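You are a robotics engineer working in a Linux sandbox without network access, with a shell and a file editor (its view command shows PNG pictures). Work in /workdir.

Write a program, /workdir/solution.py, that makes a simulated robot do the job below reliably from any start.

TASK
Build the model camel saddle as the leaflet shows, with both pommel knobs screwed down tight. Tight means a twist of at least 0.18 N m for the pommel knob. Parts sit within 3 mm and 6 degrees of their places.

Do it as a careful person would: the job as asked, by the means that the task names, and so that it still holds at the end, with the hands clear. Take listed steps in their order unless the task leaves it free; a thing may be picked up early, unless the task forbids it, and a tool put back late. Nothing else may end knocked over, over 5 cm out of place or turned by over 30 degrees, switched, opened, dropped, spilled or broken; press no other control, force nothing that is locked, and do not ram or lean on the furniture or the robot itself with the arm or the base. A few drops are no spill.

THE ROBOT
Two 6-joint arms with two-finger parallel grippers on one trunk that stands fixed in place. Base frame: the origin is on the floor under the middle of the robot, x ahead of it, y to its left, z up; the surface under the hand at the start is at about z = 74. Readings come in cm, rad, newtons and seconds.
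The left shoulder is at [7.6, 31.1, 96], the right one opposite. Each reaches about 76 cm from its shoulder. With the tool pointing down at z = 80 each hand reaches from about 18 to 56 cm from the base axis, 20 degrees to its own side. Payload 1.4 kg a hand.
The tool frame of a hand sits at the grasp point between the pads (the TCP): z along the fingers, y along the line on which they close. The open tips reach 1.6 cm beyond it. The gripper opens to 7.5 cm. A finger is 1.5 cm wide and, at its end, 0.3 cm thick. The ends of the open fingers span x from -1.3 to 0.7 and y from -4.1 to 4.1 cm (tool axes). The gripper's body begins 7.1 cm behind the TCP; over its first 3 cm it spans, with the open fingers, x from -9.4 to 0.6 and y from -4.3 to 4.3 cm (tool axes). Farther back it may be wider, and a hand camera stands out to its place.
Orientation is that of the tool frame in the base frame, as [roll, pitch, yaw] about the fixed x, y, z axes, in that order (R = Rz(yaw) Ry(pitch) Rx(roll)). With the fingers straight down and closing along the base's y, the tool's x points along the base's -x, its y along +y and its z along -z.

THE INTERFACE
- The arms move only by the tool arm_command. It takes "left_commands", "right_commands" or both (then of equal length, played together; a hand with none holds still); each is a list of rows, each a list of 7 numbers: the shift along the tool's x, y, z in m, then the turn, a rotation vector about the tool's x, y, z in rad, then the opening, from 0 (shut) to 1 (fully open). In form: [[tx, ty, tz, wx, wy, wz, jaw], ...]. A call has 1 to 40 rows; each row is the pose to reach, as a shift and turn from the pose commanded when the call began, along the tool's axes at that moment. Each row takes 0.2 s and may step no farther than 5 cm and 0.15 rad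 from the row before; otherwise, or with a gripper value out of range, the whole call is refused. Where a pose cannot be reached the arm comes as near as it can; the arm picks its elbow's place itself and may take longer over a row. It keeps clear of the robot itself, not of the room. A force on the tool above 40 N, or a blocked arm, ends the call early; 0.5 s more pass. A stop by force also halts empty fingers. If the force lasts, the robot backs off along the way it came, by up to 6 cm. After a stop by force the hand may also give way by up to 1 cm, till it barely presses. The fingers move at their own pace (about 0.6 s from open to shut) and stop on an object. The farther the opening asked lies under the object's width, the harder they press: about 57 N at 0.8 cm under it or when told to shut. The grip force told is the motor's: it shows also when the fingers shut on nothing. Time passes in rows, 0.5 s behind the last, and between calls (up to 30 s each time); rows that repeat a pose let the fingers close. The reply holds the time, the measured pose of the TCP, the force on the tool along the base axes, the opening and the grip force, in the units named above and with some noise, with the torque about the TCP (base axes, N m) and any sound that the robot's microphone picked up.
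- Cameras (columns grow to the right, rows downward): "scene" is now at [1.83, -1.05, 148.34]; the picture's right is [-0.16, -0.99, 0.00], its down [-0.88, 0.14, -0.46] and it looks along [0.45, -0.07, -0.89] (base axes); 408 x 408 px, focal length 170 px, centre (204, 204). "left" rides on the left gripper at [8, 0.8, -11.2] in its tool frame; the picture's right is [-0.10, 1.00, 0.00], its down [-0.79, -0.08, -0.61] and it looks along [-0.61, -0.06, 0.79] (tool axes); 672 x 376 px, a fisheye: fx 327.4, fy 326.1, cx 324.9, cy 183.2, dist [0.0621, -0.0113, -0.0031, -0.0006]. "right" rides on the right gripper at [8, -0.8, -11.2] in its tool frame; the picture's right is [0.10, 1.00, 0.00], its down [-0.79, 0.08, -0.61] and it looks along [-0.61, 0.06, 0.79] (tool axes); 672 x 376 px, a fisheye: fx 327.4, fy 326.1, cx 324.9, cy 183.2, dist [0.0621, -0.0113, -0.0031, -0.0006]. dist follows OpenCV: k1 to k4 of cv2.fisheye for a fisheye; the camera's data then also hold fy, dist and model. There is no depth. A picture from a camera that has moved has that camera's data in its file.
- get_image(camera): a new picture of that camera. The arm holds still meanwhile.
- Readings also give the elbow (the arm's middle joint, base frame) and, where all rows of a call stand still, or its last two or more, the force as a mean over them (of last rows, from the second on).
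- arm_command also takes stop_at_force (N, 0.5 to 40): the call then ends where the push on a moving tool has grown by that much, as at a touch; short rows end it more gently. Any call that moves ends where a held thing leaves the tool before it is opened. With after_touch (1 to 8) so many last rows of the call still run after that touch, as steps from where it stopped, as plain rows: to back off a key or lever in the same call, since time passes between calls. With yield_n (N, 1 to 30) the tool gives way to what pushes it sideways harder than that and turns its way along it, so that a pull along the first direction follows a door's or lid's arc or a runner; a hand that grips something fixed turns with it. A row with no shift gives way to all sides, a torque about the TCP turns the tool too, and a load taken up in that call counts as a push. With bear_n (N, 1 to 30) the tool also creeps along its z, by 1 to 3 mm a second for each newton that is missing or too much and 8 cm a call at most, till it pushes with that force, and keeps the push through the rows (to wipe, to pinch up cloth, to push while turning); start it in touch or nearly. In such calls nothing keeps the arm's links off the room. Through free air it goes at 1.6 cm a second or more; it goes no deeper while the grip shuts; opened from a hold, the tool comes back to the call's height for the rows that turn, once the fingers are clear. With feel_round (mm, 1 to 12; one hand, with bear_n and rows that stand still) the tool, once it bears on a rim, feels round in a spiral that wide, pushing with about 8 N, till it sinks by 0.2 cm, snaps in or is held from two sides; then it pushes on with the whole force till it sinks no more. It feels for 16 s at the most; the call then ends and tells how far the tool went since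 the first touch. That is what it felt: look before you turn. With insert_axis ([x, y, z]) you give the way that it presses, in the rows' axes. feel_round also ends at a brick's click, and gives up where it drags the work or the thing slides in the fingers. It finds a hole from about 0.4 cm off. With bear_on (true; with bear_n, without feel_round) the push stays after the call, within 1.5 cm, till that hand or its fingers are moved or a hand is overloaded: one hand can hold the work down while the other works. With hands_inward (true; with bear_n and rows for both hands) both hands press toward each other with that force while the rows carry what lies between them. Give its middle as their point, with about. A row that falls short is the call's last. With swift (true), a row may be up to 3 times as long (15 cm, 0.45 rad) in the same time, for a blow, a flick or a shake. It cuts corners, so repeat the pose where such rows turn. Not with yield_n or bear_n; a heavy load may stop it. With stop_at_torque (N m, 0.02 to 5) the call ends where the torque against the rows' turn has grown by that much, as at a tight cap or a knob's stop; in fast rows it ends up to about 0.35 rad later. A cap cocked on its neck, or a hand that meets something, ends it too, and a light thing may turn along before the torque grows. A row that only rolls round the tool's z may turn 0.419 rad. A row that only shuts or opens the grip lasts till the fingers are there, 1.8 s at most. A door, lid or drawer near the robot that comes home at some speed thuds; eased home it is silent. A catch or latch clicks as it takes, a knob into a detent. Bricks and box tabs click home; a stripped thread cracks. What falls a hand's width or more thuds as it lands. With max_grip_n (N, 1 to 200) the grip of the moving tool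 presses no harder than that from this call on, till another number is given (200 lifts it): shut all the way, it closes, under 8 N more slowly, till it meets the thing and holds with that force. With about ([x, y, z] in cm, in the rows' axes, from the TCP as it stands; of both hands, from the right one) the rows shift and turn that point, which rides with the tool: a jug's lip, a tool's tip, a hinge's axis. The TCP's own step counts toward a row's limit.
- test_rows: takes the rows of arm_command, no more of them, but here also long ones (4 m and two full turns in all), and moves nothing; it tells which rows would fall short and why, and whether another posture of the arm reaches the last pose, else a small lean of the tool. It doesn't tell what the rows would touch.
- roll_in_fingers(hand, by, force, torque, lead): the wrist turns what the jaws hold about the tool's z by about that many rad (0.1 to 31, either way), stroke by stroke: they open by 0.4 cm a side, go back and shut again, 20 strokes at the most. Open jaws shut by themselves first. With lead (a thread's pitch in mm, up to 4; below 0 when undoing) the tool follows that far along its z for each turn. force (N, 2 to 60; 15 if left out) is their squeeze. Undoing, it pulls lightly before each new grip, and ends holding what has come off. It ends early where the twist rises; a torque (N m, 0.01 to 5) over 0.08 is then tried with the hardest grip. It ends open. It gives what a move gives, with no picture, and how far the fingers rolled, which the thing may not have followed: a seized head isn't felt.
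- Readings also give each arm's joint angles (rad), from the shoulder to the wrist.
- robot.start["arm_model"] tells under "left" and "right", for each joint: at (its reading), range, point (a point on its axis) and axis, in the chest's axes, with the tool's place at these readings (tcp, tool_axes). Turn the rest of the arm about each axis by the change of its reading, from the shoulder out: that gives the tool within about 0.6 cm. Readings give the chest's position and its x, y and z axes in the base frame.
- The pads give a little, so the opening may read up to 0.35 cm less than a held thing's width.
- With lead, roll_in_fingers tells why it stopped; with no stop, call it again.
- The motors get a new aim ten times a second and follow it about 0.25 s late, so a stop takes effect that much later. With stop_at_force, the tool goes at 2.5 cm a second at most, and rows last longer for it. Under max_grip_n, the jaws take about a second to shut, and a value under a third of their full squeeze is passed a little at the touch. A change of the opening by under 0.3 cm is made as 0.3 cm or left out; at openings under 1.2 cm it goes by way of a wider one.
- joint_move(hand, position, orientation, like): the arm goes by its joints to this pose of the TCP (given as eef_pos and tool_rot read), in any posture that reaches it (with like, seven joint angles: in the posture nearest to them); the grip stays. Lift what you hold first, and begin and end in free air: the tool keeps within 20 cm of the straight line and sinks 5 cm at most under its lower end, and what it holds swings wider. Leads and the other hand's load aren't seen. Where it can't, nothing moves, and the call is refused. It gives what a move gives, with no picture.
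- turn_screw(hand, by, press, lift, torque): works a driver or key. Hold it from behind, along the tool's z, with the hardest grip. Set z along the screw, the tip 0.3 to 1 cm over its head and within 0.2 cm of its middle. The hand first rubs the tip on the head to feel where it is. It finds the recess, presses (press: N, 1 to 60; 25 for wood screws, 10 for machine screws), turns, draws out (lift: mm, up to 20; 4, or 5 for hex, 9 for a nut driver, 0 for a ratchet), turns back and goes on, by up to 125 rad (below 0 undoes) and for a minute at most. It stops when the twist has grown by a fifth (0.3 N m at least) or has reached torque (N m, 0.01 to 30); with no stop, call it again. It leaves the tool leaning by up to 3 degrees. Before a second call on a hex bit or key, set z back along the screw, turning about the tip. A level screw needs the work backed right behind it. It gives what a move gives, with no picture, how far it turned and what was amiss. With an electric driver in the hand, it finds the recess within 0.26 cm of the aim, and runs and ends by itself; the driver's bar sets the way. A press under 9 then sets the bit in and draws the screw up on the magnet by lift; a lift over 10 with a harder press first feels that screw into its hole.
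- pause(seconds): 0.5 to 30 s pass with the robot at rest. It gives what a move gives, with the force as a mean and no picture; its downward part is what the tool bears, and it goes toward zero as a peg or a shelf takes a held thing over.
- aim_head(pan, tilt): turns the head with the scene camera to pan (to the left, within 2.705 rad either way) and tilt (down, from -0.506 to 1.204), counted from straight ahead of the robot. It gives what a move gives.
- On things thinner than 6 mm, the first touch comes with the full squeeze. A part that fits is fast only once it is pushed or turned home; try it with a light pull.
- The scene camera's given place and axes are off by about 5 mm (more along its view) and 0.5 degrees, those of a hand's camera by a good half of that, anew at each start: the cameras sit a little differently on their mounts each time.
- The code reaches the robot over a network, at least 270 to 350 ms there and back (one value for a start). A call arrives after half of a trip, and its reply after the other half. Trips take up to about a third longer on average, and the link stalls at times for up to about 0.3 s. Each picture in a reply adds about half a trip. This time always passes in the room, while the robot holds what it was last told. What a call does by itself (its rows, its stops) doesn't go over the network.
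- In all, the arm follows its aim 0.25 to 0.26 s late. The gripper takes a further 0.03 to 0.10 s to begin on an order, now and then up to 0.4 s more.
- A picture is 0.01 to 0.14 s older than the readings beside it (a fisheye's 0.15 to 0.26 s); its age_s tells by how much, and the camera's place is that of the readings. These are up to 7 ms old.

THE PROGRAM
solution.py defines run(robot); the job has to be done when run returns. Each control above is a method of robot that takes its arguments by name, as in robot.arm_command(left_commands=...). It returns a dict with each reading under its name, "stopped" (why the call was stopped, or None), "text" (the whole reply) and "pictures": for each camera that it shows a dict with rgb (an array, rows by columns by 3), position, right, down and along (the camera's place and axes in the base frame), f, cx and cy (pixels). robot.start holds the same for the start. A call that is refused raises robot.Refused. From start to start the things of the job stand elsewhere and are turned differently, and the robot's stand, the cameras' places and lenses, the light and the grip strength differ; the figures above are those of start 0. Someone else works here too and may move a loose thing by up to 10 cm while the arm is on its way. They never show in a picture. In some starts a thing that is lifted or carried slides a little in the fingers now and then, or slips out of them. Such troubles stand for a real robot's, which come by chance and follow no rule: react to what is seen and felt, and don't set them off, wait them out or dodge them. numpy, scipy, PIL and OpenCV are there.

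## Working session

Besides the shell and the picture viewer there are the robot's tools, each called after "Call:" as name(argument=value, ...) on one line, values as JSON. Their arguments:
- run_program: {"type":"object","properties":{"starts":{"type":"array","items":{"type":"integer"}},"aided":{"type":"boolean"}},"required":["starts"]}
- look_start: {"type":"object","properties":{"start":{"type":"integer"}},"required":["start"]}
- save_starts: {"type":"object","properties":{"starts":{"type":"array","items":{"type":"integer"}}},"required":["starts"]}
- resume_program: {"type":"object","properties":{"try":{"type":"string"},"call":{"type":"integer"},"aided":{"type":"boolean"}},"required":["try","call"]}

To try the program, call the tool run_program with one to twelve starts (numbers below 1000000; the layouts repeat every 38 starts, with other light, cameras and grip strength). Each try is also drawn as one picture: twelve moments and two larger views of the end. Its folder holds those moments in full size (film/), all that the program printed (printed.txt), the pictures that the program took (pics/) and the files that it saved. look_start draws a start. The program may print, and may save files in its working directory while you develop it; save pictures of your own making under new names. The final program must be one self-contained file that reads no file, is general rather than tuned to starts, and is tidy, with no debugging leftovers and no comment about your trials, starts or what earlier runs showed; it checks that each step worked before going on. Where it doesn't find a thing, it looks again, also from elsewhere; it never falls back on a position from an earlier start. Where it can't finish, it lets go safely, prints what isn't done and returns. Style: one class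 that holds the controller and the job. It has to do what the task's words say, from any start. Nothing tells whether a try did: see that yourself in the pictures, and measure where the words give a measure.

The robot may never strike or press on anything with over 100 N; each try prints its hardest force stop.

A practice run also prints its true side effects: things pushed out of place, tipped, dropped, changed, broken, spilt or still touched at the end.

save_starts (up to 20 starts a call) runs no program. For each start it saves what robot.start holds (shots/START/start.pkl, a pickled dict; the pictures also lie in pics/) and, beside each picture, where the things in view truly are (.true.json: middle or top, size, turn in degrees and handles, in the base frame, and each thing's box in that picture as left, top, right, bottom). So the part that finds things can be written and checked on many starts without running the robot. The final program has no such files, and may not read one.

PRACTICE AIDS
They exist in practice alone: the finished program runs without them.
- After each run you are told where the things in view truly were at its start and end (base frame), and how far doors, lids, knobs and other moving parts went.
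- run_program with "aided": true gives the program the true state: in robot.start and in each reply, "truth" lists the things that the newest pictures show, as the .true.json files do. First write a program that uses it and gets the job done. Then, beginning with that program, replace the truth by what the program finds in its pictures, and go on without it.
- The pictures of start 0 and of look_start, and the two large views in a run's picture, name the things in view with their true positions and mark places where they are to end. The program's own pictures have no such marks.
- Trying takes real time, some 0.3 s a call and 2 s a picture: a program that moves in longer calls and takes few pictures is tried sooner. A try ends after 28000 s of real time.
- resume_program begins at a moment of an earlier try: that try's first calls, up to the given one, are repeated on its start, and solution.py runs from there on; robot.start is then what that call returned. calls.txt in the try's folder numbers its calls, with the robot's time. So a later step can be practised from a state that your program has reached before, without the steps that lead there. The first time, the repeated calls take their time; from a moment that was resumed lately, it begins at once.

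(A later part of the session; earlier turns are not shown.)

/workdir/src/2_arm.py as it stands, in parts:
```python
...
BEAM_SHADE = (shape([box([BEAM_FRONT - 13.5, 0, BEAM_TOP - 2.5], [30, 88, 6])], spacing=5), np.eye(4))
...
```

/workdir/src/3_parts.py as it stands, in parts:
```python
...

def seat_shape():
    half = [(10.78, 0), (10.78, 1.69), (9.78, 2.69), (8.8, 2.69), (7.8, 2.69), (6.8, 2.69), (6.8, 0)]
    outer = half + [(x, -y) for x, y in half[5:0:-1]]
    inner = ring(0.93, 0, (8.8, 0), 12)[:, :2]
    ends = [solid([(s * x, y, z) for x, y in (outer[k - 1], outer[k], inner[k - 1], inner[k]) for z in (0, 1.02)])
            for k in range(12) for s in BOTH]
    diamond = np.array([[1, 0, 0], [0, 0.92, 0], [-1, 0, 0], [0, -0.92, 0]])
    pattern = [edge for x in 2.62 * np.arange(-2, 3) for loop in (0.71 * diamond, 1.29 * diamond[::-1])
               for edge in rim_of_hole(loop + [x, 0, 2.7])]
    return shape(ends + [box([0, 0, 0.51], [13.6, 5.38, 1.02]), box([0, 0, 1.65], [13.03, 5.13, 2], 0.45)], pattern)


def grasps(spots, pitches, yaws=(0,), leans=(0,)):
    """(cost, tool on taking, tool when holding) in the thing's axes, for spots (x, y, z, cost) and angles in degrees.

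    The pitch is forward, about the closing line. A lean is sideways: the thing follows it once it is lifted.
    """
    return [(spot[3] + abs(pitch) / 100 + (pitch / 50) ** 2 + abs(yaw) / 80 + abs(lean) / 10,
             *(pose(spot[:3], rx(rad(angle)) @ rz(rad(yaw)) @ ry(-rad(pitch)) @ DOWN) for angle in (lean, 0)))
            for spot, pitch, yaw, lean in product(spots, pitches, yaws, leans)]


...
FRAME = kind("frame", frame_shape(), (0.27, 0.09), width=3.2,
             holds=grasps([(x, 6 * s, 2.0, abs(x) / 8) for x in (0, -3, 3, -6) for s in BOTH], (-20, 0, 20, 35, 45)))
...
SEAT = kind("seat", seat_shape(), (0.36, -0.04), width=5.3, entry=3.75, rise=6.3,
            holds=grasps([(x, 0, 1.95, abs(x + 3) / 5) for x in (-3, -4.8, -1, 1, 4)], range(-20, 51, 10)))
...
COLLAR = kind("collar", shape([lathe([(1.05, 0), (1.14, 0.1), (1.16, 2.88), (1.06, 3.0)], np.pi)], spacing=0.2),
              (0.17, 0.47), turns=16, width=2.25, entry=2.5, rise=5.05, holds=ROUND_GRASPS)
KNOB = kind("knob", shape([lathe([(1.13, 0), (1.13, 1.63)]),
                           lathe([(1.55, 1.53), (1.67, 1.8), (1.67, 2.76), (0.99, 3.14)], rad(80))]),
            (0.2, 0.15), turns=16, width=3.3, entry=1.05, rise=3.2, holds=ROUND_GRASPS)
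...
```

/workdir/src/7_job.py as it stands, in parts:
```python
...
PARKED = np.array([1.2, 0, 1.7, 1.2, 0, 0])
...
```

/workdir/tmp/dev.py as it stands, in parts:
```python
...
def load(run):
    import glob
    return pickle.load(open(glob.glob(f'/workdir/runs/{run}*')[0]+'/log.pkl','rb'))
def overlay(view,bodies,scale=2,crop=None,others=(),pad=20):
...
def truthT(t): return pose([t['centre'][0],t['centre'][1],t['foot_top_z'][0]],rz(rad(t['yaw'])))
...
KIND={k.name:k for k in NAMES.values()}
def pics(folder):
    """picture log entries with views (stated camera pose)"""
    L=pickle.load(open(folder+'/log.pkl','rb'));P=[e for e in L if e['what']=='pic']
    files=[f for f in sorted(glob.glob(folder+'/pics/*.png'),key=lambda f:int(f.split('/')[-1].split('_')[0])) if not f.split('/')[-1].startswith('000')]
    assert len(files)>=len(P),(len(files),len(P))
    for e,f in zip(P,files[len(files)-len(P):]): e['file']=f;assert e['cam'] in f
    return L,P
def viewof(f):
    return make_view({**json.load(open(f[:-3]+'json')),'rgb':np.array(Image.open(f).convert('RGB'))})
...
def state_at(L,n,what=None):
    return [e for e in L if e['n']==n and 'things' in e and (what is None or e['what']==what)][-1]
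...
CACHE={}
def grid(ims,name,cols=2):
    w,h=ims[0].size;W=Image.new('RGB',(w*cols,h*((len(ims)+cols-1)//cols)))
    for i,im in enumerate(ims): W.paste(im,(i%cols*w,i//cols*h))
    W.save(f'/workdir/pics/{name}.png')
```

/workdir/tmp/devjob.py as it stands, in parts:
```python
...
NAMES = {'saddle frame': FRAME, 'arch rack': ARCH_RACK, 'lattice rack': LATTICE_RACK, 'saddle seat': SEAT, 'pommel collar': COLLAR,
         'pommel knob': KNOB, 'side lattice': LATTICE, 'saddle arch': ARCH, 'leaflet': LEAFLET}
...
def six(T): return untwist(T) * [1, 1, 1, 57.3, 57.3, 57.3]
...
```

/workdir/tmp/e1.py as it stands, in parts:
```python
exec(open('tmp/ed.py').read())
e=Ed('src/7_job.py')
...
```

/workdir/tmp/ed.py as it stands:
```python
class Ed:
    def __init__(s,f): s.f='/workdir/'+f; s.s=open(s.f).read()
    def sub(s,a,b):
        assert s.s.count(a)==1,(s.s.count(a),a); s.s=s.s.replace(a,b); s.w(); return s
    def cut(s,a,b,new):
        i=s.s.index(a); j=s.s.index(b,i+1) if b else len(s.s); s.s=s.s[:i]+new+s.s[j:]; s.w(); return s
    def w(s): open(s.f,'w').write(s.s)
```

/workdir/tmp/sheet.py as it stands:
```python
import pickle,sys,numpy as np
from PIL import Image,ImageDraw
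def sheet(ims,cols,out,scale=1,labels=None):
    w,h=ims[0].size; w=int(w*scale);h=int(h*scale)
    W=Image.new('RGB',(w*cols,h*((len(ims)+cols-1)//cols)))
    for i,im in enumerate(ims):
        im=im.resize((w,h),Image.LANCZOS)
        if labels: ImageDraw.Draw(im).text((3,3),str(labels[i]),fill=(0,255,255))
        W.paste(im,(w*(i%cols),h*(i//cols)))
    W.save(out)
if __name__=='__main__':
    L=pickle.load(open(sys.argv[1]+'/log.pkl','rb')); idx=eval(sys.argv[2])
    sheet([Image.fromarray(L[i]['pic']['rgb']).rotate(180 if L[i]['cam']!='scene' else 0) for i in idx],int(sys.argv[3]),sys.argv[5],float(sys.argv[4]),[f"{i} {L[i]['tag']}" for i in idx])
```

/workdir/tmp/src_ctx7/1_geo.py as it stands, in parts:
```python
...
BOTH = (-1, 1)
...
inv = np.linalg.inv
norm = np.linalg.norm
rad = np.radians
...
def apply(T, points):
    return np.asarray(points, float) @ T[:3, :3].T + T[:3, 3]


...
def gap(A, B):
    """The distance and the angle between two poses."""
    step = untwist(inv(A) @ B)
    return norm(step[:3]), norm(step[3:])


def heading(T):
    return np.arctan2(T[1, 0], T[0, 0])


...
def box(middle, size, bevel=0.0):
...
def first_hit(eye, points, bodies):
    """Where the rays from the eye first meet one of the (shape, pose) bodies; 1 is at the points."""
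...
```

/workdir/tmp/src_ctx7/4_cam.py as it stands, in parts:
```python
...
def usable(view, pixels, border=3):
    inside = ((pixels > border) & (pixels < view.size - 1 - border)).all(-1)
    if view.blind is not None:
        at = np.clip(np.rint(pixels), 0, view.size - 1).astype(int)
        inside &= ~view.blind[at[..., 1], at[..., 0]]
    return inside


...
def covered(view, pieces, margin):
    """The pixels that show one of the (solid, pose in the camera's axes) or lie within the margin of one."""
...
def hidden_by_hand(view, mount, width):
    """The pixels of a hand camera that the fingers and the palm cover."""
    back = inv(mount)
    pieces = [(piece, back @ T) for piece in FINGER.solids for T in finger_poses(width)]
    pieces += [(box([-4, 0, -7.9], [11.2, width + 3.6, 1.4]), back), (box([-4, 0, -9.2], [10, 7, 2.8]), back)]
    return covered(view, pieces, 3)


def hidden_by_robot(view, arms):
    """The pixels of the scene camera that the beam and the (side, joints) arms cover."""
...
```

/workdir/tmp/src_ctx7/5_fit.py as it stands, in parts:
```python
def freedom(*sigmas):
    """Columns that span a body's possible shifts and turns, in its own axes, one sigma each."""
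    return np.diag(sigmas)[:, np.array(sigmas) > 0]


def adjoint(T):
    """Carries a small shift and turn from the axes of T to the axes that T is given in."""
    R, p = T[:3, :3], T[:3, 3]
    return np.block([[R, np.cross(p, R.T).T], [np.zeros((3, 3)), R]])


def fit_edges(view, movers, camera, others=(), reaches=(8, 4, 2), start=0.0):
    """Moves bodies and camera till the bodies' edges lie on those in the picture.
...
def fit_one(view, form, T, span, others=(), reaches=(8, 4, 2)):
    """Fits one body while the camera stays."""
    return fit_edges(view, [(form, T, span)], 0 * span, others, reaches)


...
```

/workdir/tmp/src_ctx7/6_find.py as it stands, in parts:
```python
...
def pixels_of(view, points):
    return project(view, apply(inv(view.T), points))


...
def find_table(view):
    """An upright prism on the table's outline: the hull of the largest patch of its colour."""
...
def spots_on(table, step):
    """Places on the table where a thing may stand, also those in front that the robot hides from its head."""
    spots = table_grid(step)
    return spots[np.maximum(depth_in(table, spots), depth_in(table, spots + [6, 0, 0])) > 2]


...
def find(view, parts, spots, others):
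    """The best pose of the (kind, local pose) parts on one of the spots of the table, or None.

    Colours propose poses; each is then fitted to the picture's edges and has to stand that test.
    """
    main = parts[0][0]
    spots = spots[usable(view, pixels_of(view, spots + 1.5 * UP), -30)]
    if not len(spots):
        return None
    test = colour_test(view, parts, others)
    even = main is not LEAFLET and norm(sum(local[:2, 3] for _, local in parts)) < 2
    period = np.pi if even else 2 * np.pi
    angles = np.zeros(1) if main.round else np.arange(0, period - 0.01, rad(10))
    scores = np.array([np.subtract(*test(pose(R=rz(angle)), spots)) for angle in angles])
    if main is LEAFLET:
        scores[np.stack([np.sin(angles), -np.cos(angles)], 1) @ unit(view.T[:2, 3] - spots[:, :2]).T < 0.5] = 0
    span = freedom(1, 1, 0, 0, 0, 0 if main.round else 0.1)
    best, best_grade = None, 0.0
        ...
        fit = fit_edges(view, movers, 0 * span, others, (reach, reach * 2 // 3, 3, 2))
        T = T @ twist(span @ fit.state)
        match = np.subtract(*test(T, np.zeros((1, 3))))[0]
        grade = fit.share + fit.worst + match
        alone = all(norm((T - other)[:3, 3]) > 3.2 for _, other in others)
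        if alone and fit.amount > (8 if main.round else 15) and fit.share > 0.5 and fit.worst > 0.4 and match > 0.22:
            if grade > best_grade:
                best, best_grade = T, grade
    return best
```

View /workdir/pics/a.png

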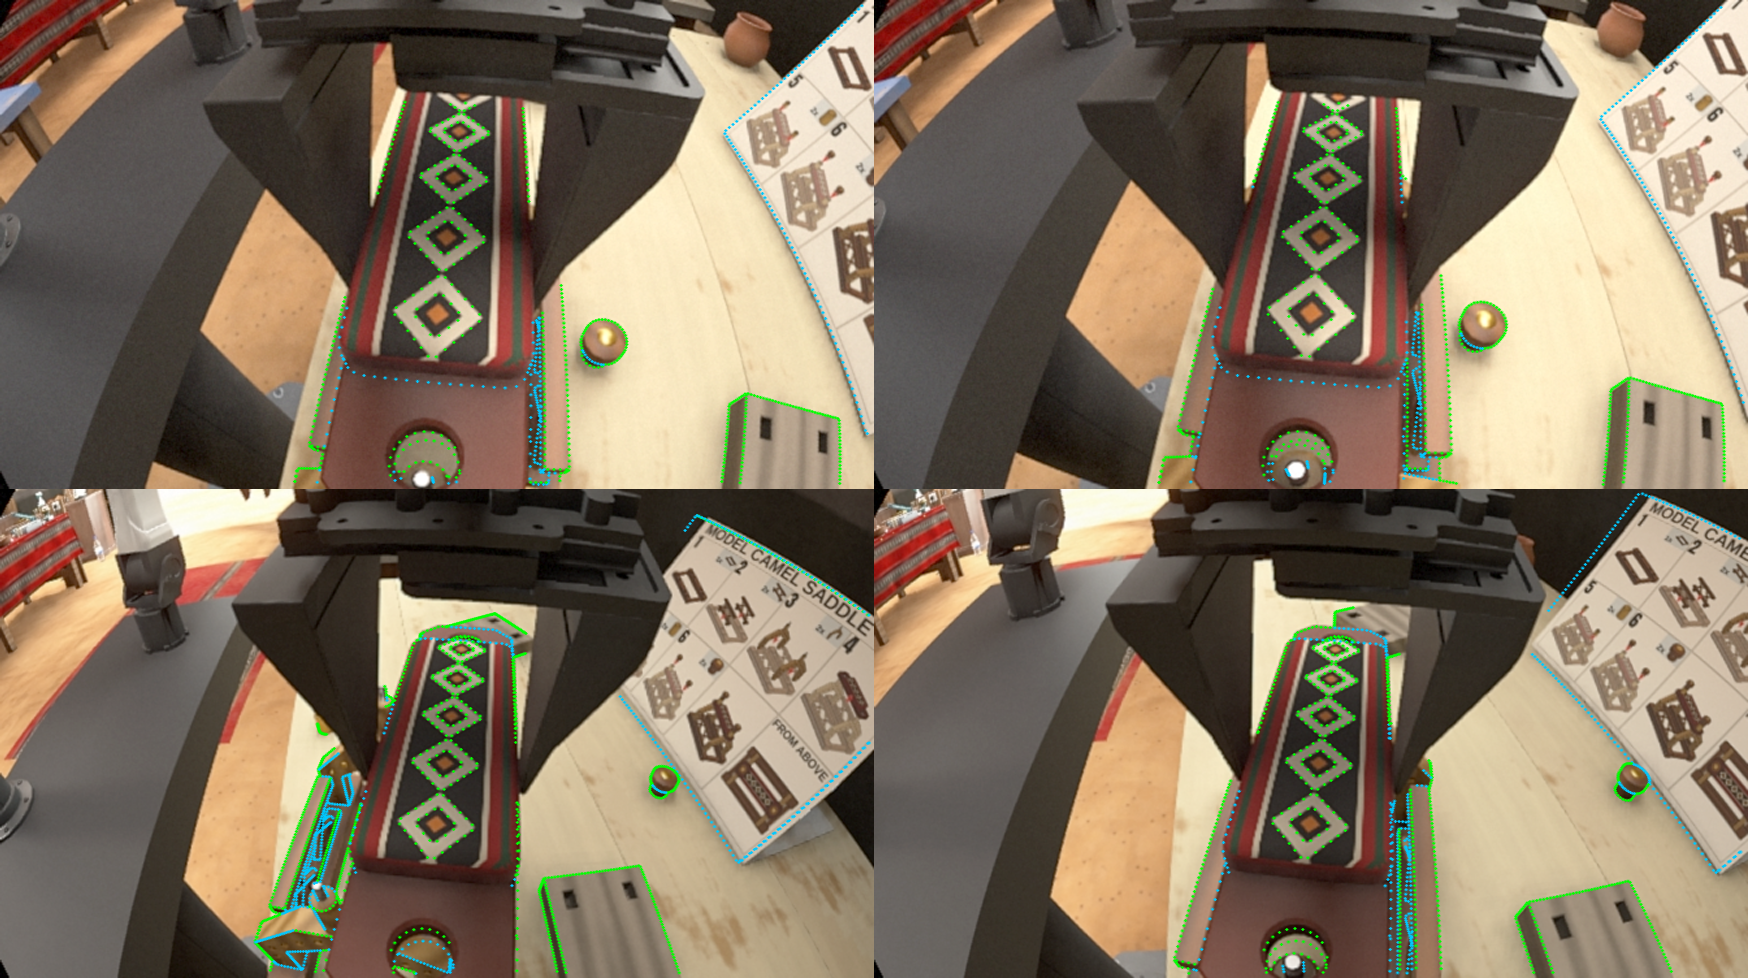

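```bash
cd /workdir && cat > tmp/seatfit.py <<'E'
exec(open('tmp/dev.py').read())
ims=[]
for f in sorted(glob.glob('runs/029_*')):
    L,P=pics(f);S={e['n']:e for e in L if e['what']=='hold'}
    c=[p for p in P if p['n'] in S and S[p['n']]['things'][S[p['n']]['arms'][p['cam']=='right']['load']]['kind']=='seat']
    p=c[-9];s=S[p['n']];A=s['arms'][p['cam']=='right'];v=viewof(p['file']);v.T=A['mount'];v.blind=hidden_by_hand(v,A['mount'],A['width'])
    t=[t for t in p['truth'] if t['name']=='saddle seat'][0]
    W=s['cam']@inv(A['mount'])@A['hold']
    near=np.sign((inv(A['hold'])@A['mount'])[0,3])*np.sign(np.cos(heading(W)-rad(t['yaw'])))
    fit=fit_one(v,SEAT.form,A['hold'],freedom(.5,.5,.5,.05,.05,.05),(),(10,6,3,2))
    print(f[-3:],p['n'],'near end',near,t['size'],six(inv(A['hold'])@fit.poses[0]),round(fit.share,2),v.focal,v.centre)
    v.rgb=(255*(v.rgb/255.)**.6).astype(np.uint8)
    ims.append(overlay(v,[(SEAT.form,A['hold'])],2).crop((440,140,880,752)))
grid(ims,'a',4)
E
python3 tmp/seatfit.py
```

```text
419 245 near end -1.0 [21.6, 5.4, 2.7] [ 0.09  0.05 -0.08  0.58 -0.35  0.19] 0.76 [327.4 326.1] [324.9 183.2]
425 294 near end -1.0 [21.6, 5.4, 2.7] [-0.01  0.04 -0.01  0.68 -0.02 -0.19] 0.78 [327.4 326.1] [324.9 183.2]
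426 576 near end 1.0 [21.6, 5.4, 2.7] [-0.06  0.   -0.04 -0.    0.12 -0.09] 0.77 [327.4 326.1] [324.9 183.2]
427 291 near end 1.0 [21.6, 5.4, 2.7] [-0.02  0.03 -0.    0.26  0.11  0.18] 0.72 [327.4 326.1] [324.9 183.2]
431 278 near end -1.0 [21.6, 5.4, 2.7] [ 0.   -0.04  0.   -0.27  0.01  0.25] 0.73 [327.4 326.1] [324.9 183.2]
432 342 near end -1.0 [21.6, 5.4, 2.7] [-0.    0.03 -0.    0.43  0.01 -0.14] 0.79 [327.4 326.1] [324.9 183.2]
435 290 near end -1.0 [21.6, 5.4, 2.7] [-0.01  0.01 -0.01  0.21  0.03 -0.08] 0.77 [327.4 326.1] [324.9 183.2]
436 298 near end 1.0 [21.6, 5.4, 2.7] [-0.02  0.01  0.01  0.26  0.03  0.05] 0.75 [327.4 326.1] [324.9 183.2]
```

View /workdir/pics/a.png

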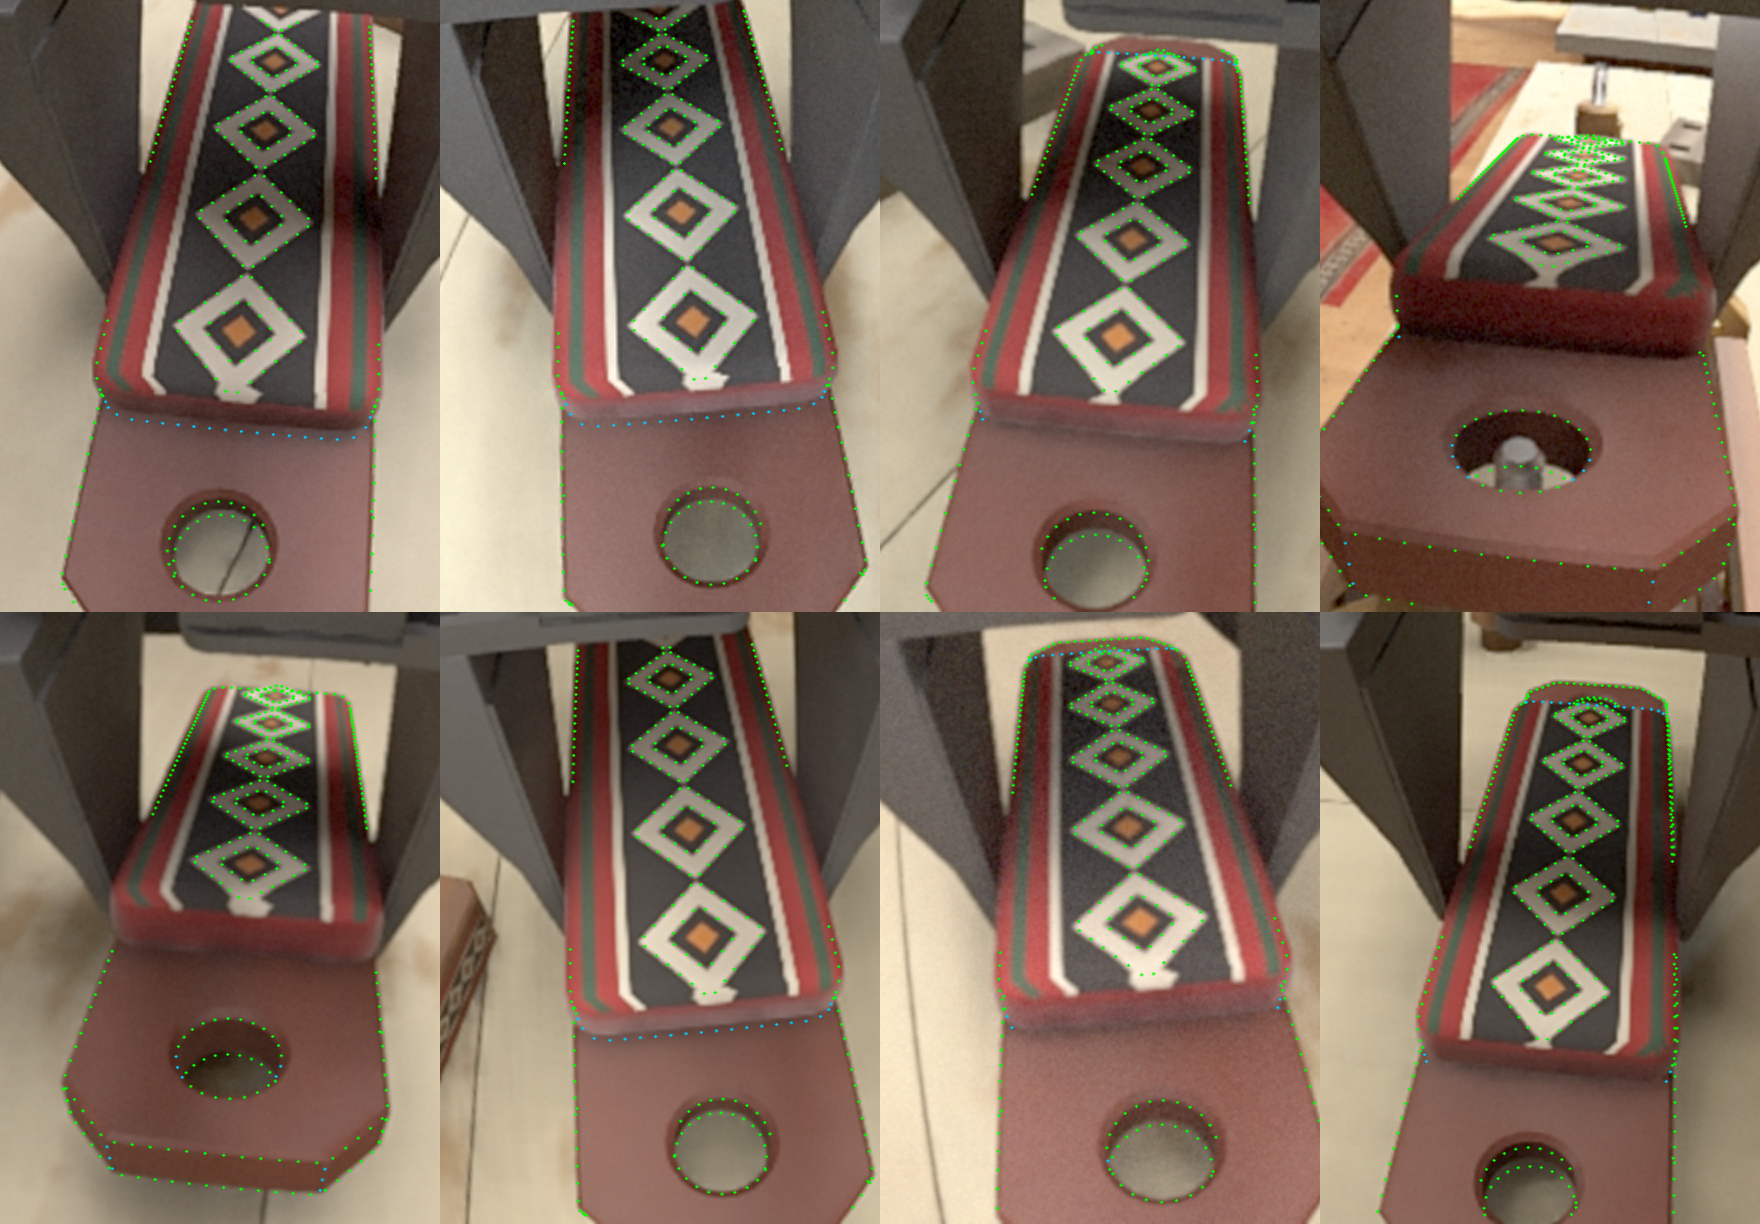

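```bash
cd /workdir && cat > tmp/seatfit2.py <<'E'
exec(open('tmp/dev.py').read())
ims=[]
for f in sorted(glob.glob('runs/029_*')):
    L,P=pics(f);S={e['n']:e for e in L if e['what']=='hold'}
    c=[p for p in P if p['n'] in S and S[p['n']]['things'][S[p['n']]['arms'][p['cam']=='right']['load']]['kind']=='seat' and S[p['n']]['arms'][p['cam']=='right']['errand'] is None]
    for p in (c[1],c[2],c[6]):
        s=S[p['n']];A=s['arms'][p['cam']=='right'];v=viewof(p['file']);v.T=s['cam'];v.blind=hidden_by_hand(v,A['mount'],A['width'])
        tr={t['name']:t for t in p['truth']}
        if 'saddle frame' not in tr: continue
        F=s['things'][1]['T'];G=[t for t in s['things'] if t['base']==1]
        Ft=min(truthT(tr['saddle frame'])@FRAME.turns,key=lambda T:gap(T,F)[1])
        rel=inv(A['mount'])@A['hold']
        def tb(cam):
            d=apply(inv(cam@rel)@F@inv(Ft),tr['saddle seat']['centre'])-SEAT.form.hull.middle
            return d*[-np.sign(inv(rel)[0,3]),1,1]
        v.blind|=covered(v,[(q,rel) for q in SEAT.form.solids],0)
        nom=[(FRAME.form,F)]+[(KIND[t['kind']].form,min((F@sl@u for sl in KIND[t['kind']].slots for u in FRAME.turns),key=lambda T:sum(gap(T,t['T'])))) for t in G]
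        sp=adjoint(inv(v.T)@F)@freedom(.5,.5,.5,.02,.02,.02)
        fit=fit_edges(v,[(a,b,0*sp) for a,b in nom],sp,(),(8,6,3,2,2))
        sd=np.sqrt(np.diag(adjoint(inv(rel))@sp@fit.spread@sp.T@adjoint(inv(rel)).T))[:3]
        print(f[-3:],p['n'],'was',tb(v.T),'free',tb(fit.camera),'sd',sd,f'{fit.share:.2f} n{fit.amount:.0f}','drift',np.array([(inv(b)@t['T'])[0,3] for (a,b),t in zip(nom[1:],G)]))
        if f[-3:] in('427','436') and p is not c[2]:
            v.rgb=(255*(v.rgb/255.)**.6).astype(np.uint8);v.T=fit.camera;ims.append(overlay(v,nom,2.5).crop((400,440,1200,940)))
grid(ims,'a',2)
E
python3 tmp/seatfit2.py
```

```text
419 248 was [ 0.2   0.07 -0.2 ] free [ 0.19  0.13 -0.19] sd [0.04 0.06 0.08] 0.76 n344 drift [ 0.   -0.03  0.03  0.  ]
419 250 was [ 0.17  0.03 -0.1 ] free [0.13 0.07 0.03] sd [0.03 0.04 0.05] 0.65 n233 drift [-0.   -0.03  0.03  0.01]
419 258 was [ 0.11 -0.02 -0.07] free [0.08 0.03 0.01] sd [0.02 0.03 0.03] 0.73 n244 drift [-0.01 -0.03  0.05  0.01]
425 297 was [0.08 0.03 0.01] free [ 0.06 -0.    0.03] sd [0.04 0.07 0.08] 0.71 n340 drift [-0.03  0.   -0.02 -0.03]
425 299 was [-0.02  0.04 -0.  ] free [-0.03 -0.01  0.01] sd [0.04 0.04 0.05] 0.75 n196 drift [-0.03  0.   -0.03 -0.03]
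425 307 was [ 0.02 -0.03 -0.01] free [ 0.01 -0.07  0.01] sd [0.02 0.03 0.03] 0.68 n270 drift [-0.03  0.01 -0.02 -0.03]
426 579 was [ 0.34 -0.06 -0.23] free [ 0.25 -0.06 -0.2 ] sd [0.04 0.05 0.07] 0.74 n310 drift [-0.05 -0.12  0.02 -0.02]
426 581 was [ 0.28 -0.01 -0.25] free [ 0.22 -0.06 -0.21] sd [0.08 0.08 0.21] 0.71 n124 drift [-0.04 -0.12  0.02 -0.02]
426 589 was [ 0.27 -0.03 -0.19] free [ 0.19 -0.04 -0.09] sd [0.03 0.03 0.04] 0.65 n224 drift [-0.06 -0.11  0.04 -0.02]
427 267 was [ 0.32  0.08 -0.24] free [ 0.27  0.08 -0.15] sd [0.04 0.06 0.08] 0.73 n329 drift [0.02 0.03 0.05 0.03]
427 269 was [ 0.38  0.03 -0.32] free [ 0.3   0.   -0.18] sd [0.04 0.05 0.05] 0.69 n162 drift [0.02 0.04 0.05 0.04]
427 277 was [ 0.3  -0.03 -0.26] free [ 0.15 -0.07 -0.1 ] sd [0.02 0.03 0.04] 0.63 n219 drift [0.02 0.09 0.08 0.06]
431 281 was [ 0.01 -0.1  -0.16] free [ 0.03 -0.06 -0.12] sd [0.06 0.05 0.08] 0.75 n272 drift [ 0.05  0.02 -0.09  0.03]
431 283 was [ 0.02 -0.07 -0.06] free [ 0.01 -0.08  0.03] sd [0.04 0.05 0.05] 0.64 n186 drift [ 0.05  0.01 -0.07  0.03]
431 291 was [ 0.07 -0.05 -0.03] free [ 0.02 -0.04  0.04] sd [0.03 0.02 0.03] 0.69 n214 drift [ 0.04  0.01 -0.06  0.03]
432 344 was [ 0.18  0.1  -0.03] free [ 0.1   0.15 -0.  ] sd [0.05 0.07 0.08] 0.68 n334 drift [0.05 0.05 0.07 0.03]
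432 346 was [0.05 0.01 0.04] free [-0.    0.03  0.1 ] sd [0.04 0.04 0.05] 0.70 n205 drift [0.05 0.05 0.07 0.03]
432 354 was [ 0.11 -0.03  0.05] free [ 0.05 -0.01  0.1 ] sd [0.02 0.03 0.04] 0.68 n270 drift [0.05 0.05 0.06 0.03]
435 293 was [ 0.03  0.02 -0.05] free [-0.02  0.02 -0.09] sd [0.04 0.05 0.06] 0.66 n319 drift [-0.02 -0.03 -0.02 -0.07]
435 295 was [ 0.09 -0.03 -0.15] free [ 0.06  0.05 -0.04] sd [0.04 0.05 0.05] 0.82 n116 drift [-0.02 -0.01 -0.02 -0.06]
435 303 was [ 0.14  0.02 -0.2 ] free [ 0.11  0.05 -0.1 ] sd [0.03 0.02 0.03] 0.65 n221 drift [-0.02 -0.02 -0.01 -0.07]
436 300 was [ 0.4   0.12 -0.35] free [ 0.22  0.03 -0.31] sd [0.06 0.06 0.11] 0.71 n264 drift [-0.1   0.08 -0.01 -0.03]
436 302 was [ 0.33  0.08 -0.34] free [ 0.32 -0.1  -0.16] sd [0.27 0.08 0.07] 0.67 n186 drift [-0.1   0.07 -0.01 -0.03]
436 310 was [ 0.38  0.05 -0.27] free [ 0.23  0.01 -0.08] sd [0.03 0.03 0.04] 0.70 n228 drift [-0.09  0.07 -0.   -0.05]
```

View /workdir/pics/a.png

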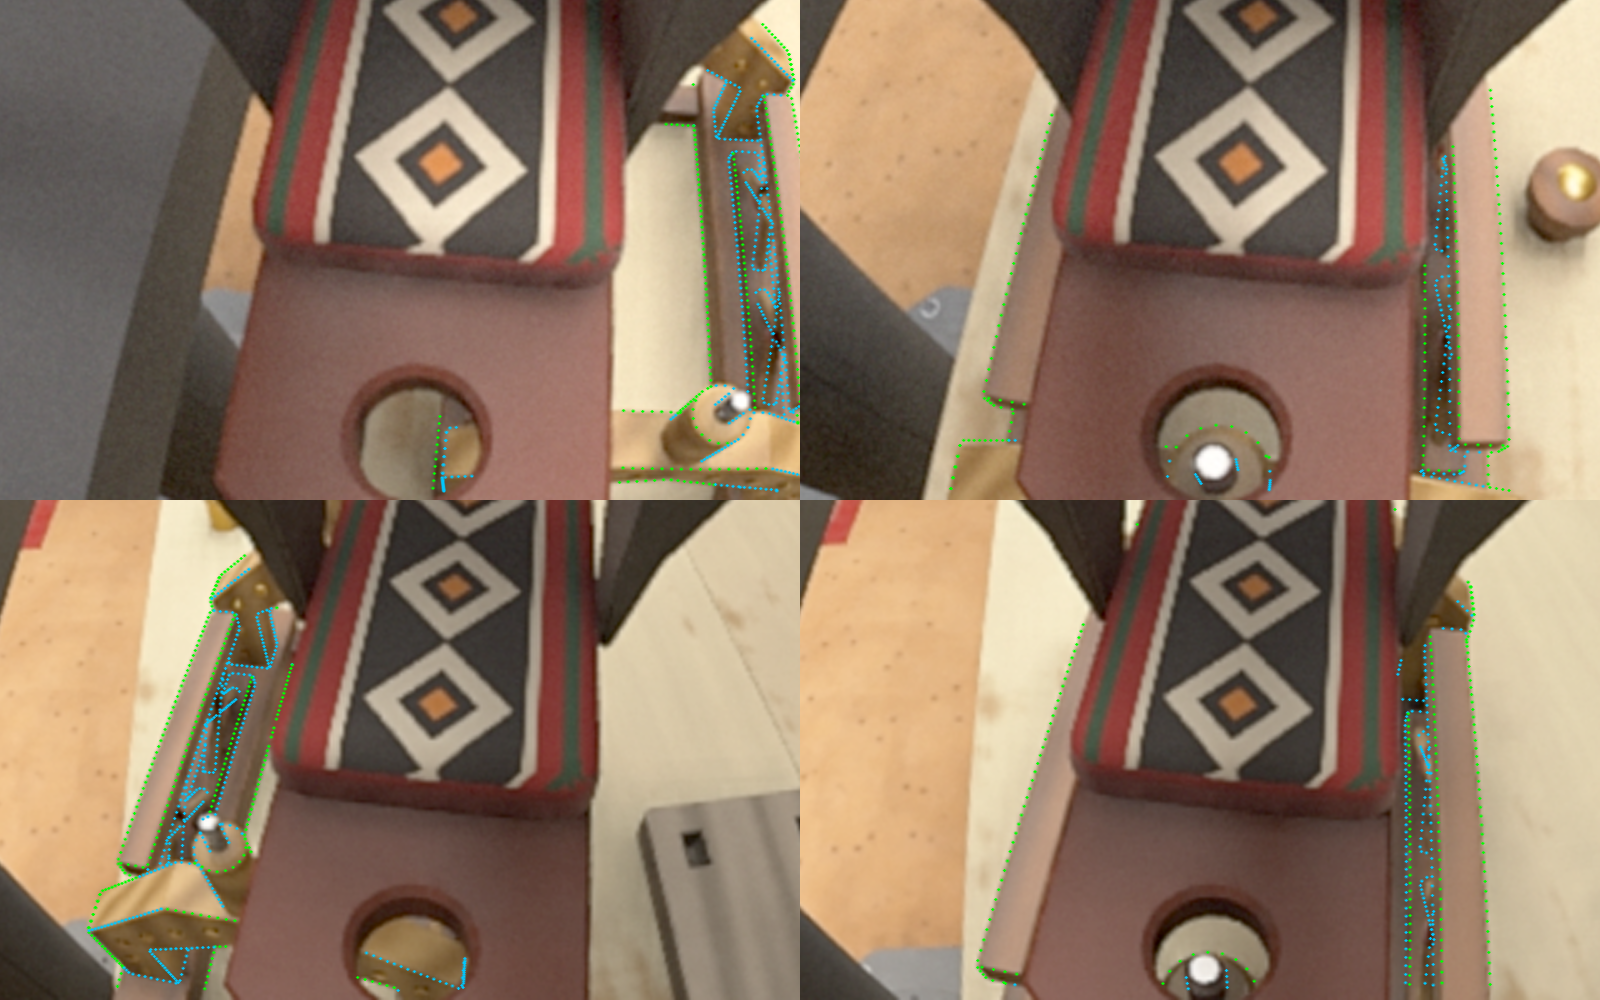

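```bash
cd /workdir && cat > tmp/seatfit3.py <<'E'
exec(open('tmp/dev.py').read())
F=SEAT.form
def sub(m,solids=True): return Record(**{**vars(F),**{k:getattr(F,k)[m] for k in('P','along','N1','N2','kind','length')},'solids':F.solids if solids else []})
pat=F.kind==2
hole=~pat&(np.hypot(abs(F.P[:,0])-8.8,F.P[:,1])<1.1)
cush=~pat&(F.P[:,2]>1.1)
forms=[sub(~pat&~hole&~cush),sub(hole&(F.P[:,2]<.1),0),sub(cush,0)]+[sub(pat&(abs(F.P[:,0]-2.62*i)<1.31),0) for i in range(-2,3)]
n=7+2*len(forms);Ht=np.zeros((n-6,n-6));gt=np.zeros(n-6);cnt=0
for f in sorted(glob.glob('runs/02[89]_*')):
    L,P=pics(f);S={e['n']:e for e in L if e['what']=='match'};H1=np.zeros_like(Ht);g1=0*gt
    for p in P:
        if p['n'] not in S: continue
        s=S[p['n']];A=s['arms'][p['cam']=='right'];t=[t for t in s['things'] if t['kind']=='seat'][0];tr=[q for q in p['truth'] if q['name']=='saddle seat']
        if t['base'] is not None or A['load'] is not None or not t.get('seen') or not tr or norm((s['cam']-t['T'])[:3,3])>28: continue
        T=min(t['T']@SEAT.turns,key=lambda T:gap(T,truthT(tr[0]))[1])
        v=viewof(p['file']);v.T=s['cam'];v.blind=hidden_by_hand(v,A['mount'],A['width'])
        sp=np.zeros((len(forms),6,n));sp[:,:,:6]=np.diag([.3,.3,.15,.007,.007,.02])
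        for i in range(1,len(forms)):
            sp[i,0,6+2*i]=.15;sp[i,1,7+2*i]=.05
            if i>2: sp[i,2,6]=.15
        fit=fit_edges(v,[(a,T,b) for a,b in zip(forms,sp)],0*sp[0],(),(6,4,3,2))
        H=inv(fit.spread[6:,6:]);H1+=H-np.eye(n-6);g1+=H@fit.state[6:];cnt+=1
    x=np.linalg.solve(H1+np.eye(n-6),g1);print(f[-3:],'z',round(x[0]*.15,2),'x',x[2:-1:2]*.15,'y',x[3::2]*.05);Ht+=H1;gt+=g1
x=np.linalg.solve(Ht+np.eye(n-6),gt);print(cnt,'z',x[0]*.15,'x',x[2:-1:2]*.15,'y',x[3::2]*.05)
E
python3 tmp/seatfit3.py
```

```text
385 z -0.14 x [ 0.06 -0.08  0.09  0.06  0.04  0.04  0.1 ] y [0.02 0.04 0.04 0.04 0.03 0.03 0.01]
388 z -0.2 x [-0.04 -0.   -0.05 -0.02 -0.    0.    0.02] y [-0.04 -0.01 -0.02 -0.02 -0.02 -0.02 -0.01]
393 z -0.06 x [ 0.07 -0.19 -0.13 -0.12 -0.11 -0.11 -0.11] y [ 0.01 -0.   -0.   -0.    0.    0.    0.  ]
394 z -0.12 x [-0.02 -0.05 -0.09 -0.07 -0.07 -0.07 -0.03] y [-0.02 -0.03 -0.01 -0.   -0.   -0.06 -0.05]
399 z -0.1 x [-0.02  0.09  0.1   0.11  0.12  0.11  0.12] y [ 0.   -0.   -0.01 -0.01 -0.01 -0.01 -0.01]
412 z -0.08 x [ 0.    0.02 -0.04 -0.02 -0.01 -0.01 -0.  ] y [-0.   -0.01 -0.   -0.01 -0.01  0.    0.  ]
419 z -0.06 x [-0.01 -0.11 -0.05 -0.04 -0.03 -0.02 -0.01] y [0.01 0.03 0.01 0.01 0.01 0.01 0.  ]
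425 z -0.05 x [-0.03 -0.09 -0.12 -0.1  -0.08 -0.08 -0.14] y [-0.01 -0.02 -0.01  0.01  0.01  0.01 -0.03]
426 z -0.16 x [-0.02  0.03 -0.04 -0.01  0.02  0.03  0.05] y [-0.02  0.02 -0.03 -0.03 -0.02 -0.02 -0.01]
427 z -0.19 x [-0.06  0.05 -0.05 -0.02 -0.01 -0.03 -0.04] y [-0.03 -0.03 -0.02 -0.03 -0.04 -0.04 -0.05]
431 z -0.06 x [ 0.04 -0.21 -0.15 -0.13 -0.12 -0.12 -0.13] y [ 0.01  0.   -0.    0.    0.01  0.01  0.02]
432 z -0.12 x [-0.02 -0.03 -0.08 -0.06 -0.04 -0.05 -0.02] y [-0.01 -0.02  0.01  0.02  0.03 -0.04 -0.05]
435 z -0.1 x [ 0.01 -0.12 -0.09 -0.09 -0.09 -0.08 -0.08] y [-0.01 -0.01 -0.01 -0.02 -0.02 -0.02 -0.02]
436 z -0.0 x [-0.02  0.13  0.18  0.17  0.15  0.13  0.13] y [-0.02 -0.01 -0.05 -0.05 -0.04 -0.03 -0.03]
215 z -0.09906569847759182 x [-0.01 -0.02 -0.04 -0.03 -0.01 -0.01  0.02] y [-0.01 -0.   -0.   -0.   -0.01 -0.01 -0.02]
```

```bash
cd /workdir && cat > tmp/seatfit4.py <<'E'
exec(open('tmp/dev.py').read())
D=[]
for f in sorted(glob.glob('runs/029_*'))+['runs/028_start%d'%i for i in (385,388,394,399)]:
    L,P=pics(f);S={e['n']:e for e in L if e['what']=='hold'}
    c=[p for p in P if p['n'] in S and S[p['n']]['things'][S[p['n']]['arms'][p['cam']=='right']['load']]['kind']=='seat' and S[p['n']]['arms'][p['cam']=='right']['errand'] is None]
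    for p in c[4:7]:
        s=S[p['n']];A=s['arms'][p['cam']=='right'];v=viewof(p['file']);v.T=s['cam'];v.blind=hidden_by_hand(v,A['mount'],A['width'])
        tr={t['name']:t for t in p['truth']}
        F=s['things'][1]['T'];G=[t for t in s['things'] if t['base']==1]
        Ft=min(truthT(tr['saddle frame'])@FRAME.turns,key=lambda T:gap(T,F)[1])
        rel=inv(A['mount'])@A['hold'];w=Record(**vars(v))
        w.blind=v.blind|covered(v,[(q,rel) for q in SEAT.form.solids],0)
        nom=[(FRAME.form,F)]+[(KIND[t['kind']].form,min((F@sl@u for sl in KIND[t['kind']].slots for u in FRAME.turns),key=lambda T:sum(gap(T,t['T'])))) for t in G]
        sp=adjoint(inv(v.T)@F)@freedom(.5,.5,.5,.02,.02,.02)
        cam=fit_edges(w,[(a,b,0*sp) for a,b in nom],sp,(),(8,6,3,2,2)).camera
        v.T=cam;D.append((v,cam@rel,apply(F@inv(Ft),tr['saddle seat']['centre']),-np.sign(inv(rel)[0,3])))
src=open('src/3_parts.py').read();src=src[src.index('def seat_shape'):src.index('def grasps')]
def test(*subs):
    s=src
    for a,b in subs: assert a in s,a;s=s.replace(a,b)
    exec(s,globals());form=seat_shape();R=[]
    for v,T,c,sg in D:
        fit=fit_one(v,form,T,freedom(.3,.1,.3,.01,.03,.01),(),(6,4,3,2))
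        R.append([*((apply(inv(fit.poses[0]),c)-[0,0,1.35])*[sg,1,1]),fit.share,fit.worst,sg*six(inv(T)@fit.poses[0])[4]])
    R=np.array(R);print(subs,'\n  ',R.mean(0).round(3).tolist(),R.std(0)[:3],'x',R[:,0].reshape(-1,3).mean(1))
test()
test(('0, 2.7]','0, 2.58]'),('2.62 *','2.635 *'))
test(('0, 2.7]','0, 2.5]'),('2.62 *','2.65 *'))
test(('1.02','1.14'),('0.51','0.57'),('2.62 *','2.635 *'))
test(('1.02','1.2'),('0.51','0.6'),('2.62 *','2.64 *'))
E
python3 tmp/seatfit4.py
```

```text
() 
   [0.077, -0.03, -0.048, 0.74, 0.653, -0.204] [0.08 0.04 0.07] x [-0.02 -0.    0.12  0.15  0.02  0.01  0.02  0.23  0.15  0.1   0.1   0.04]
(('0, 2.7]', '0, 2.58]'), ('2.62 *', '2.635 *')) 
   [0.068, -0.014, -0.284, 0.697, 0.658, -0.748] [0.07 0.05 0.13] x [0.   0.   0.13 0.02 0.11 0.01 0.09 0.09 0.12 0.08 0.12 0.03]
(('0, 2.7]', '0, 2.5]'), ('2.62 *', '2.65 *')) 
   [0.067, -0.014, -0.287, 0.697, 0.654, -0.695] [0.07 0.05 0.13] x [0.   0.   0.13 0.02 0.12 0.01 0.08 0.09 0.13 0.09 0.12 0.02]
(('1.02', '1.14'), ('0.51', '0.57'), ('2.62 *', '2.635 *')) 
   [0.079, -0.005, -0.04, 0.74, 0.654, -0.003] [0.07 0.06 0.07] x [-0.01 -0.    0.15  0.07  0.09  0.01  0.13  0.13  0.12  0.09  0.13  0.03]
(('1.02', '1.2'), ('0.51', '0.6'), ('2.62 *', '2.64 *')) 
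   [0.081, 0.002, -0.038, 0.736, 0.654, 0.079] [0.08 0.06 0.07] x [-0.01 -0.    0.13  0.07  0.12  0.01  0.17  0.12  0.12  0.08  0.14  0.02]
```

```bash
cd /workdir && python3 - <<'E'
exec(open('tmp/ed.py').read())
Ed('src/3_parts.py').sub("for z in (0, 1.02)","for z in (0, 1.14)").sub("box([0, 0, 0.51], [13.6, 5.38, 1.02])","box([0, 0, 0.57], [13.6, 5.38, 1.14])").sub("2.62 *","2.635 *")
Ed('src/6_find.py').sub('''on one of the spots of the table, or None.
''','''on one of the spots of the table, and its grade; 0 if there is none.
''').sub('''        return None
''','''        return None, 0.0
''').sub("    return best\n","    return best, best_grade\n")
E
cat > tmp/round1.py <<'E'
exec(open('tmp/dev.py').read())
R=[]
for f in sorted(glob.glob('runs/'+sys.argv[1])):
    L,P=pics(f);S={e['n']:e for e in L if e['what']=='match'}
    sv=viewof([p for p in P if p['cam']=='scene'][0]['file']);sv.blind=hidden_by_robot(sv,[(s,PARKED*[s,1,1,1,1,1]) for s in BOTH]);table=find_table(sv)
    for p in P:
        if p['n'] not in S: continue
        s=S[p['n']];A=s['arms'][p['cam']=='right']
        if A['width']>.5: continue
        v=viewof(p['file']);v.T=s['cam'];v.blind=hidden_by_hand(v,A['mount'],A['width']);v.table=table
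        others=[BEAM_SHADE]+[(KIND[t['kind']].form,t['T']) for t in s['things'] if not KIND[t['kind']].round and not t['lost']]
        for t in p['truth']:
            k=NAMES.get(t['name'])
            if k and k.round and t['centre'][2]<76:
                c=np.array(t['centre']);sp=spots_on(table,.8);sp=sp[norm(sp-c,axis=1)<3.5]
                pts=c[None];around=pts[:,None]+2.5*np.vstack([np.eye(3),-np.eye(3)])
                ok=usable(v,pixels_of(v,around)).all() and first_hit(v.T[:3,3],pts,[(Record(solids=[a.hull]),T) for a,T in others])[0]>1
                d=norm(c-v.T[:3,3])
                if d<57: R.append((f[-3:],p['n'],k.name,ok,d,*[find(v,[(q,np.eye(4))],sp,others)[1] for q in (k,KNOB if k is COLLAR else COLLAR)],c[0],c[1]))
pickle.dump(R,open('tmp/round1.pkl','wb'))
for k in('collar','knob'):
    Q=[r for r in R if r[2]==k];V=[r for r in Q if r[3] and r[4]<52]
    print(k,len(Q),'in sight',len(V),'missed',[(r[0],r[1],round(r[4]),round(r[7]),round(r[8])) for r in V if not r[5]])
    print('  rival found',sum(r[6]>0 for r in Q),'rival wins',[(r[0],r[1],bool(r[3]),round(r[4]),round(float(r[5]),2),round(float(r[6]),2)) for r in Q if r[6]>r[5]-.1 and r[6]])
    print('  own',np.percentile([r[5] for r in Q if r[5]],[0,5,25,50]),'rival',np.percentile([r[6] for r in Q if r[6]]+[0],[50,90,100]))
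E
time python3 tmp/round1.py "02[89]_*"
```

```text
collar 483 in sight 127 missed [('388', 29, 34, 19, 18), ('388', 77, 37, 19, 18), ('388', 126, 34, 19, 18), ('388', 451, 44, 19, 18), ('388', 461, 39, 19, 18), ('388', 472, 39, 19, 18), ('388', 477, 40, 19, 18), ('388', 479, 40, 19, 18), ('388', 515, 35, 19, 18), ('388', 592, 39, 19, 18), ('388', 611, 40, 19, 18), ('388', 683, 41, 19, 18), ('388', 685, 41, 19, 18), ('388', 726, 42, 19, 18), ('388', 776, 51, 19, 18), ('399', 22, 47, 20, 6), ('399', 31, 43, 20, 6), ('399', 57, 46, 20, 6), ('399', 73, 45, 22, 32), ('399', 121, 51, 20, 6), ('399', 130, 45, 20, 6), ('399', 185, 44, 20, 6), ('399', 189, 45, 20, 6), ('399', 215, 47, 20, 6), ('399', 259, 43, 20, 6), ('399', 299, 49, 20, 6), ('399', 343, 41, 20, 6), ('399', 358, 45, 20, 6), ('425', 24, 48, 21, 24), ('425', 27, 52, 21, 24), ('425', 60, 36, 21, 24), ('426', 42, 39, 19, 18), ('426', 93, 37, 19, 18), ('426', 135, 38, 19, 18), ('426', 192, 38, 19, 18), ('426', 228, 42, 19, 18), ('426', 296, 39, 19, 18), ('435', 52, 33, 31, 43), ('435', 491, 35, 22, 45), ('435', 542, 35, 22, 45), ('435', 662, 34, 22, 45), ('435', 703, 35, 22, 45)]
  rival found 1 rival wins []
  own [1.31 1.45 1.83 2.1 ] rival [0.61 1.1  1.22]
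knob 487 in sight 173 missed [('388', 520, 34, 52, -43), ('399', 44, 36, 42, -42), ('399', 44, 44, 60, -37), ('399', 57, 46, 42, -42), ('399', 108, 45, 42, -42), ('399', 111, 38, 60, -37), ('399', 121, 40, 42, -42), ('399', 121, 51, 60, -37), ('399', 154, 38, 60, -37), ('399', 192, 38, 60, -37), ('399', 202, 36, 42, -42), ('399', 202, 44, 60, -37), ('399', 267, 39, 60, -37), ('399', 299, 42, 42, -42), ('399', 347, 50, 60, -37), ('425', 30, 44, 70, -5), ('425', 79, 46, 70, -5), ('435', 439, 44, 40, -7), ('435', 632, 43, 40, -7), ('436', 33, 47, 68, 3)]
  rival found 33 rival wins [('435', 78, False, 36, 0.0, 1.48)]
  own [1.54 1.99 2.12 2.23] rival [1.25 1.35 1.6 ]
real	1m14.535s
user	2m9.307s
sys	0m3.718s
```

```bash
cd /workdir && cat > tmp/round2.py <<'E'
exec(open('tmp/dev.py').read())
R=pickle.load(open('tmp/round1.pkl','rb'))
M=[r for r in R if r[3] and r[4]<52 and not r[5]]
M=M[::2]+[('435',78,'knob',0,0,0,0,59.8,-10.6),('435',26,'collar',0,0,0,0,22.1,45.4),('435',407,'knob',0,0,0,0,59.8,-10.6),('435',775,'knob',0,0,0,0,59.8,-10.6)]
ims=[]
for r in M:
    f=glob.glob('runs/02[89]_start'+r[0])[0];L,P=CACHE.get(f) or CACHE.setdefault(f,pics(f))
    p=[p for p in P if p['n']==r[1]][0];s=state_at(L,r[1],'match');v=viewof(p['file']);v.T=s['cam']
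    u=pixels_of(v,np.array([r[7],r[8],75.5]))
    im=cv2.resize(cv2.getRectSubPix(v.rgb,(90,90),tuple(map(float,u))),None,fx=2,fy=2,interpolation=cv2.INTER_CUBIC)[::-1,::-1].copy()
    cv2.putText(im,f'{r[0]}/{r[1]}',(2,14),0,.5,(0,255,0));ims.append(Image.fromarray(im))
grid(ims,'a',9)
E
python3 tmp/round2.py
```

```text
(no output)
```

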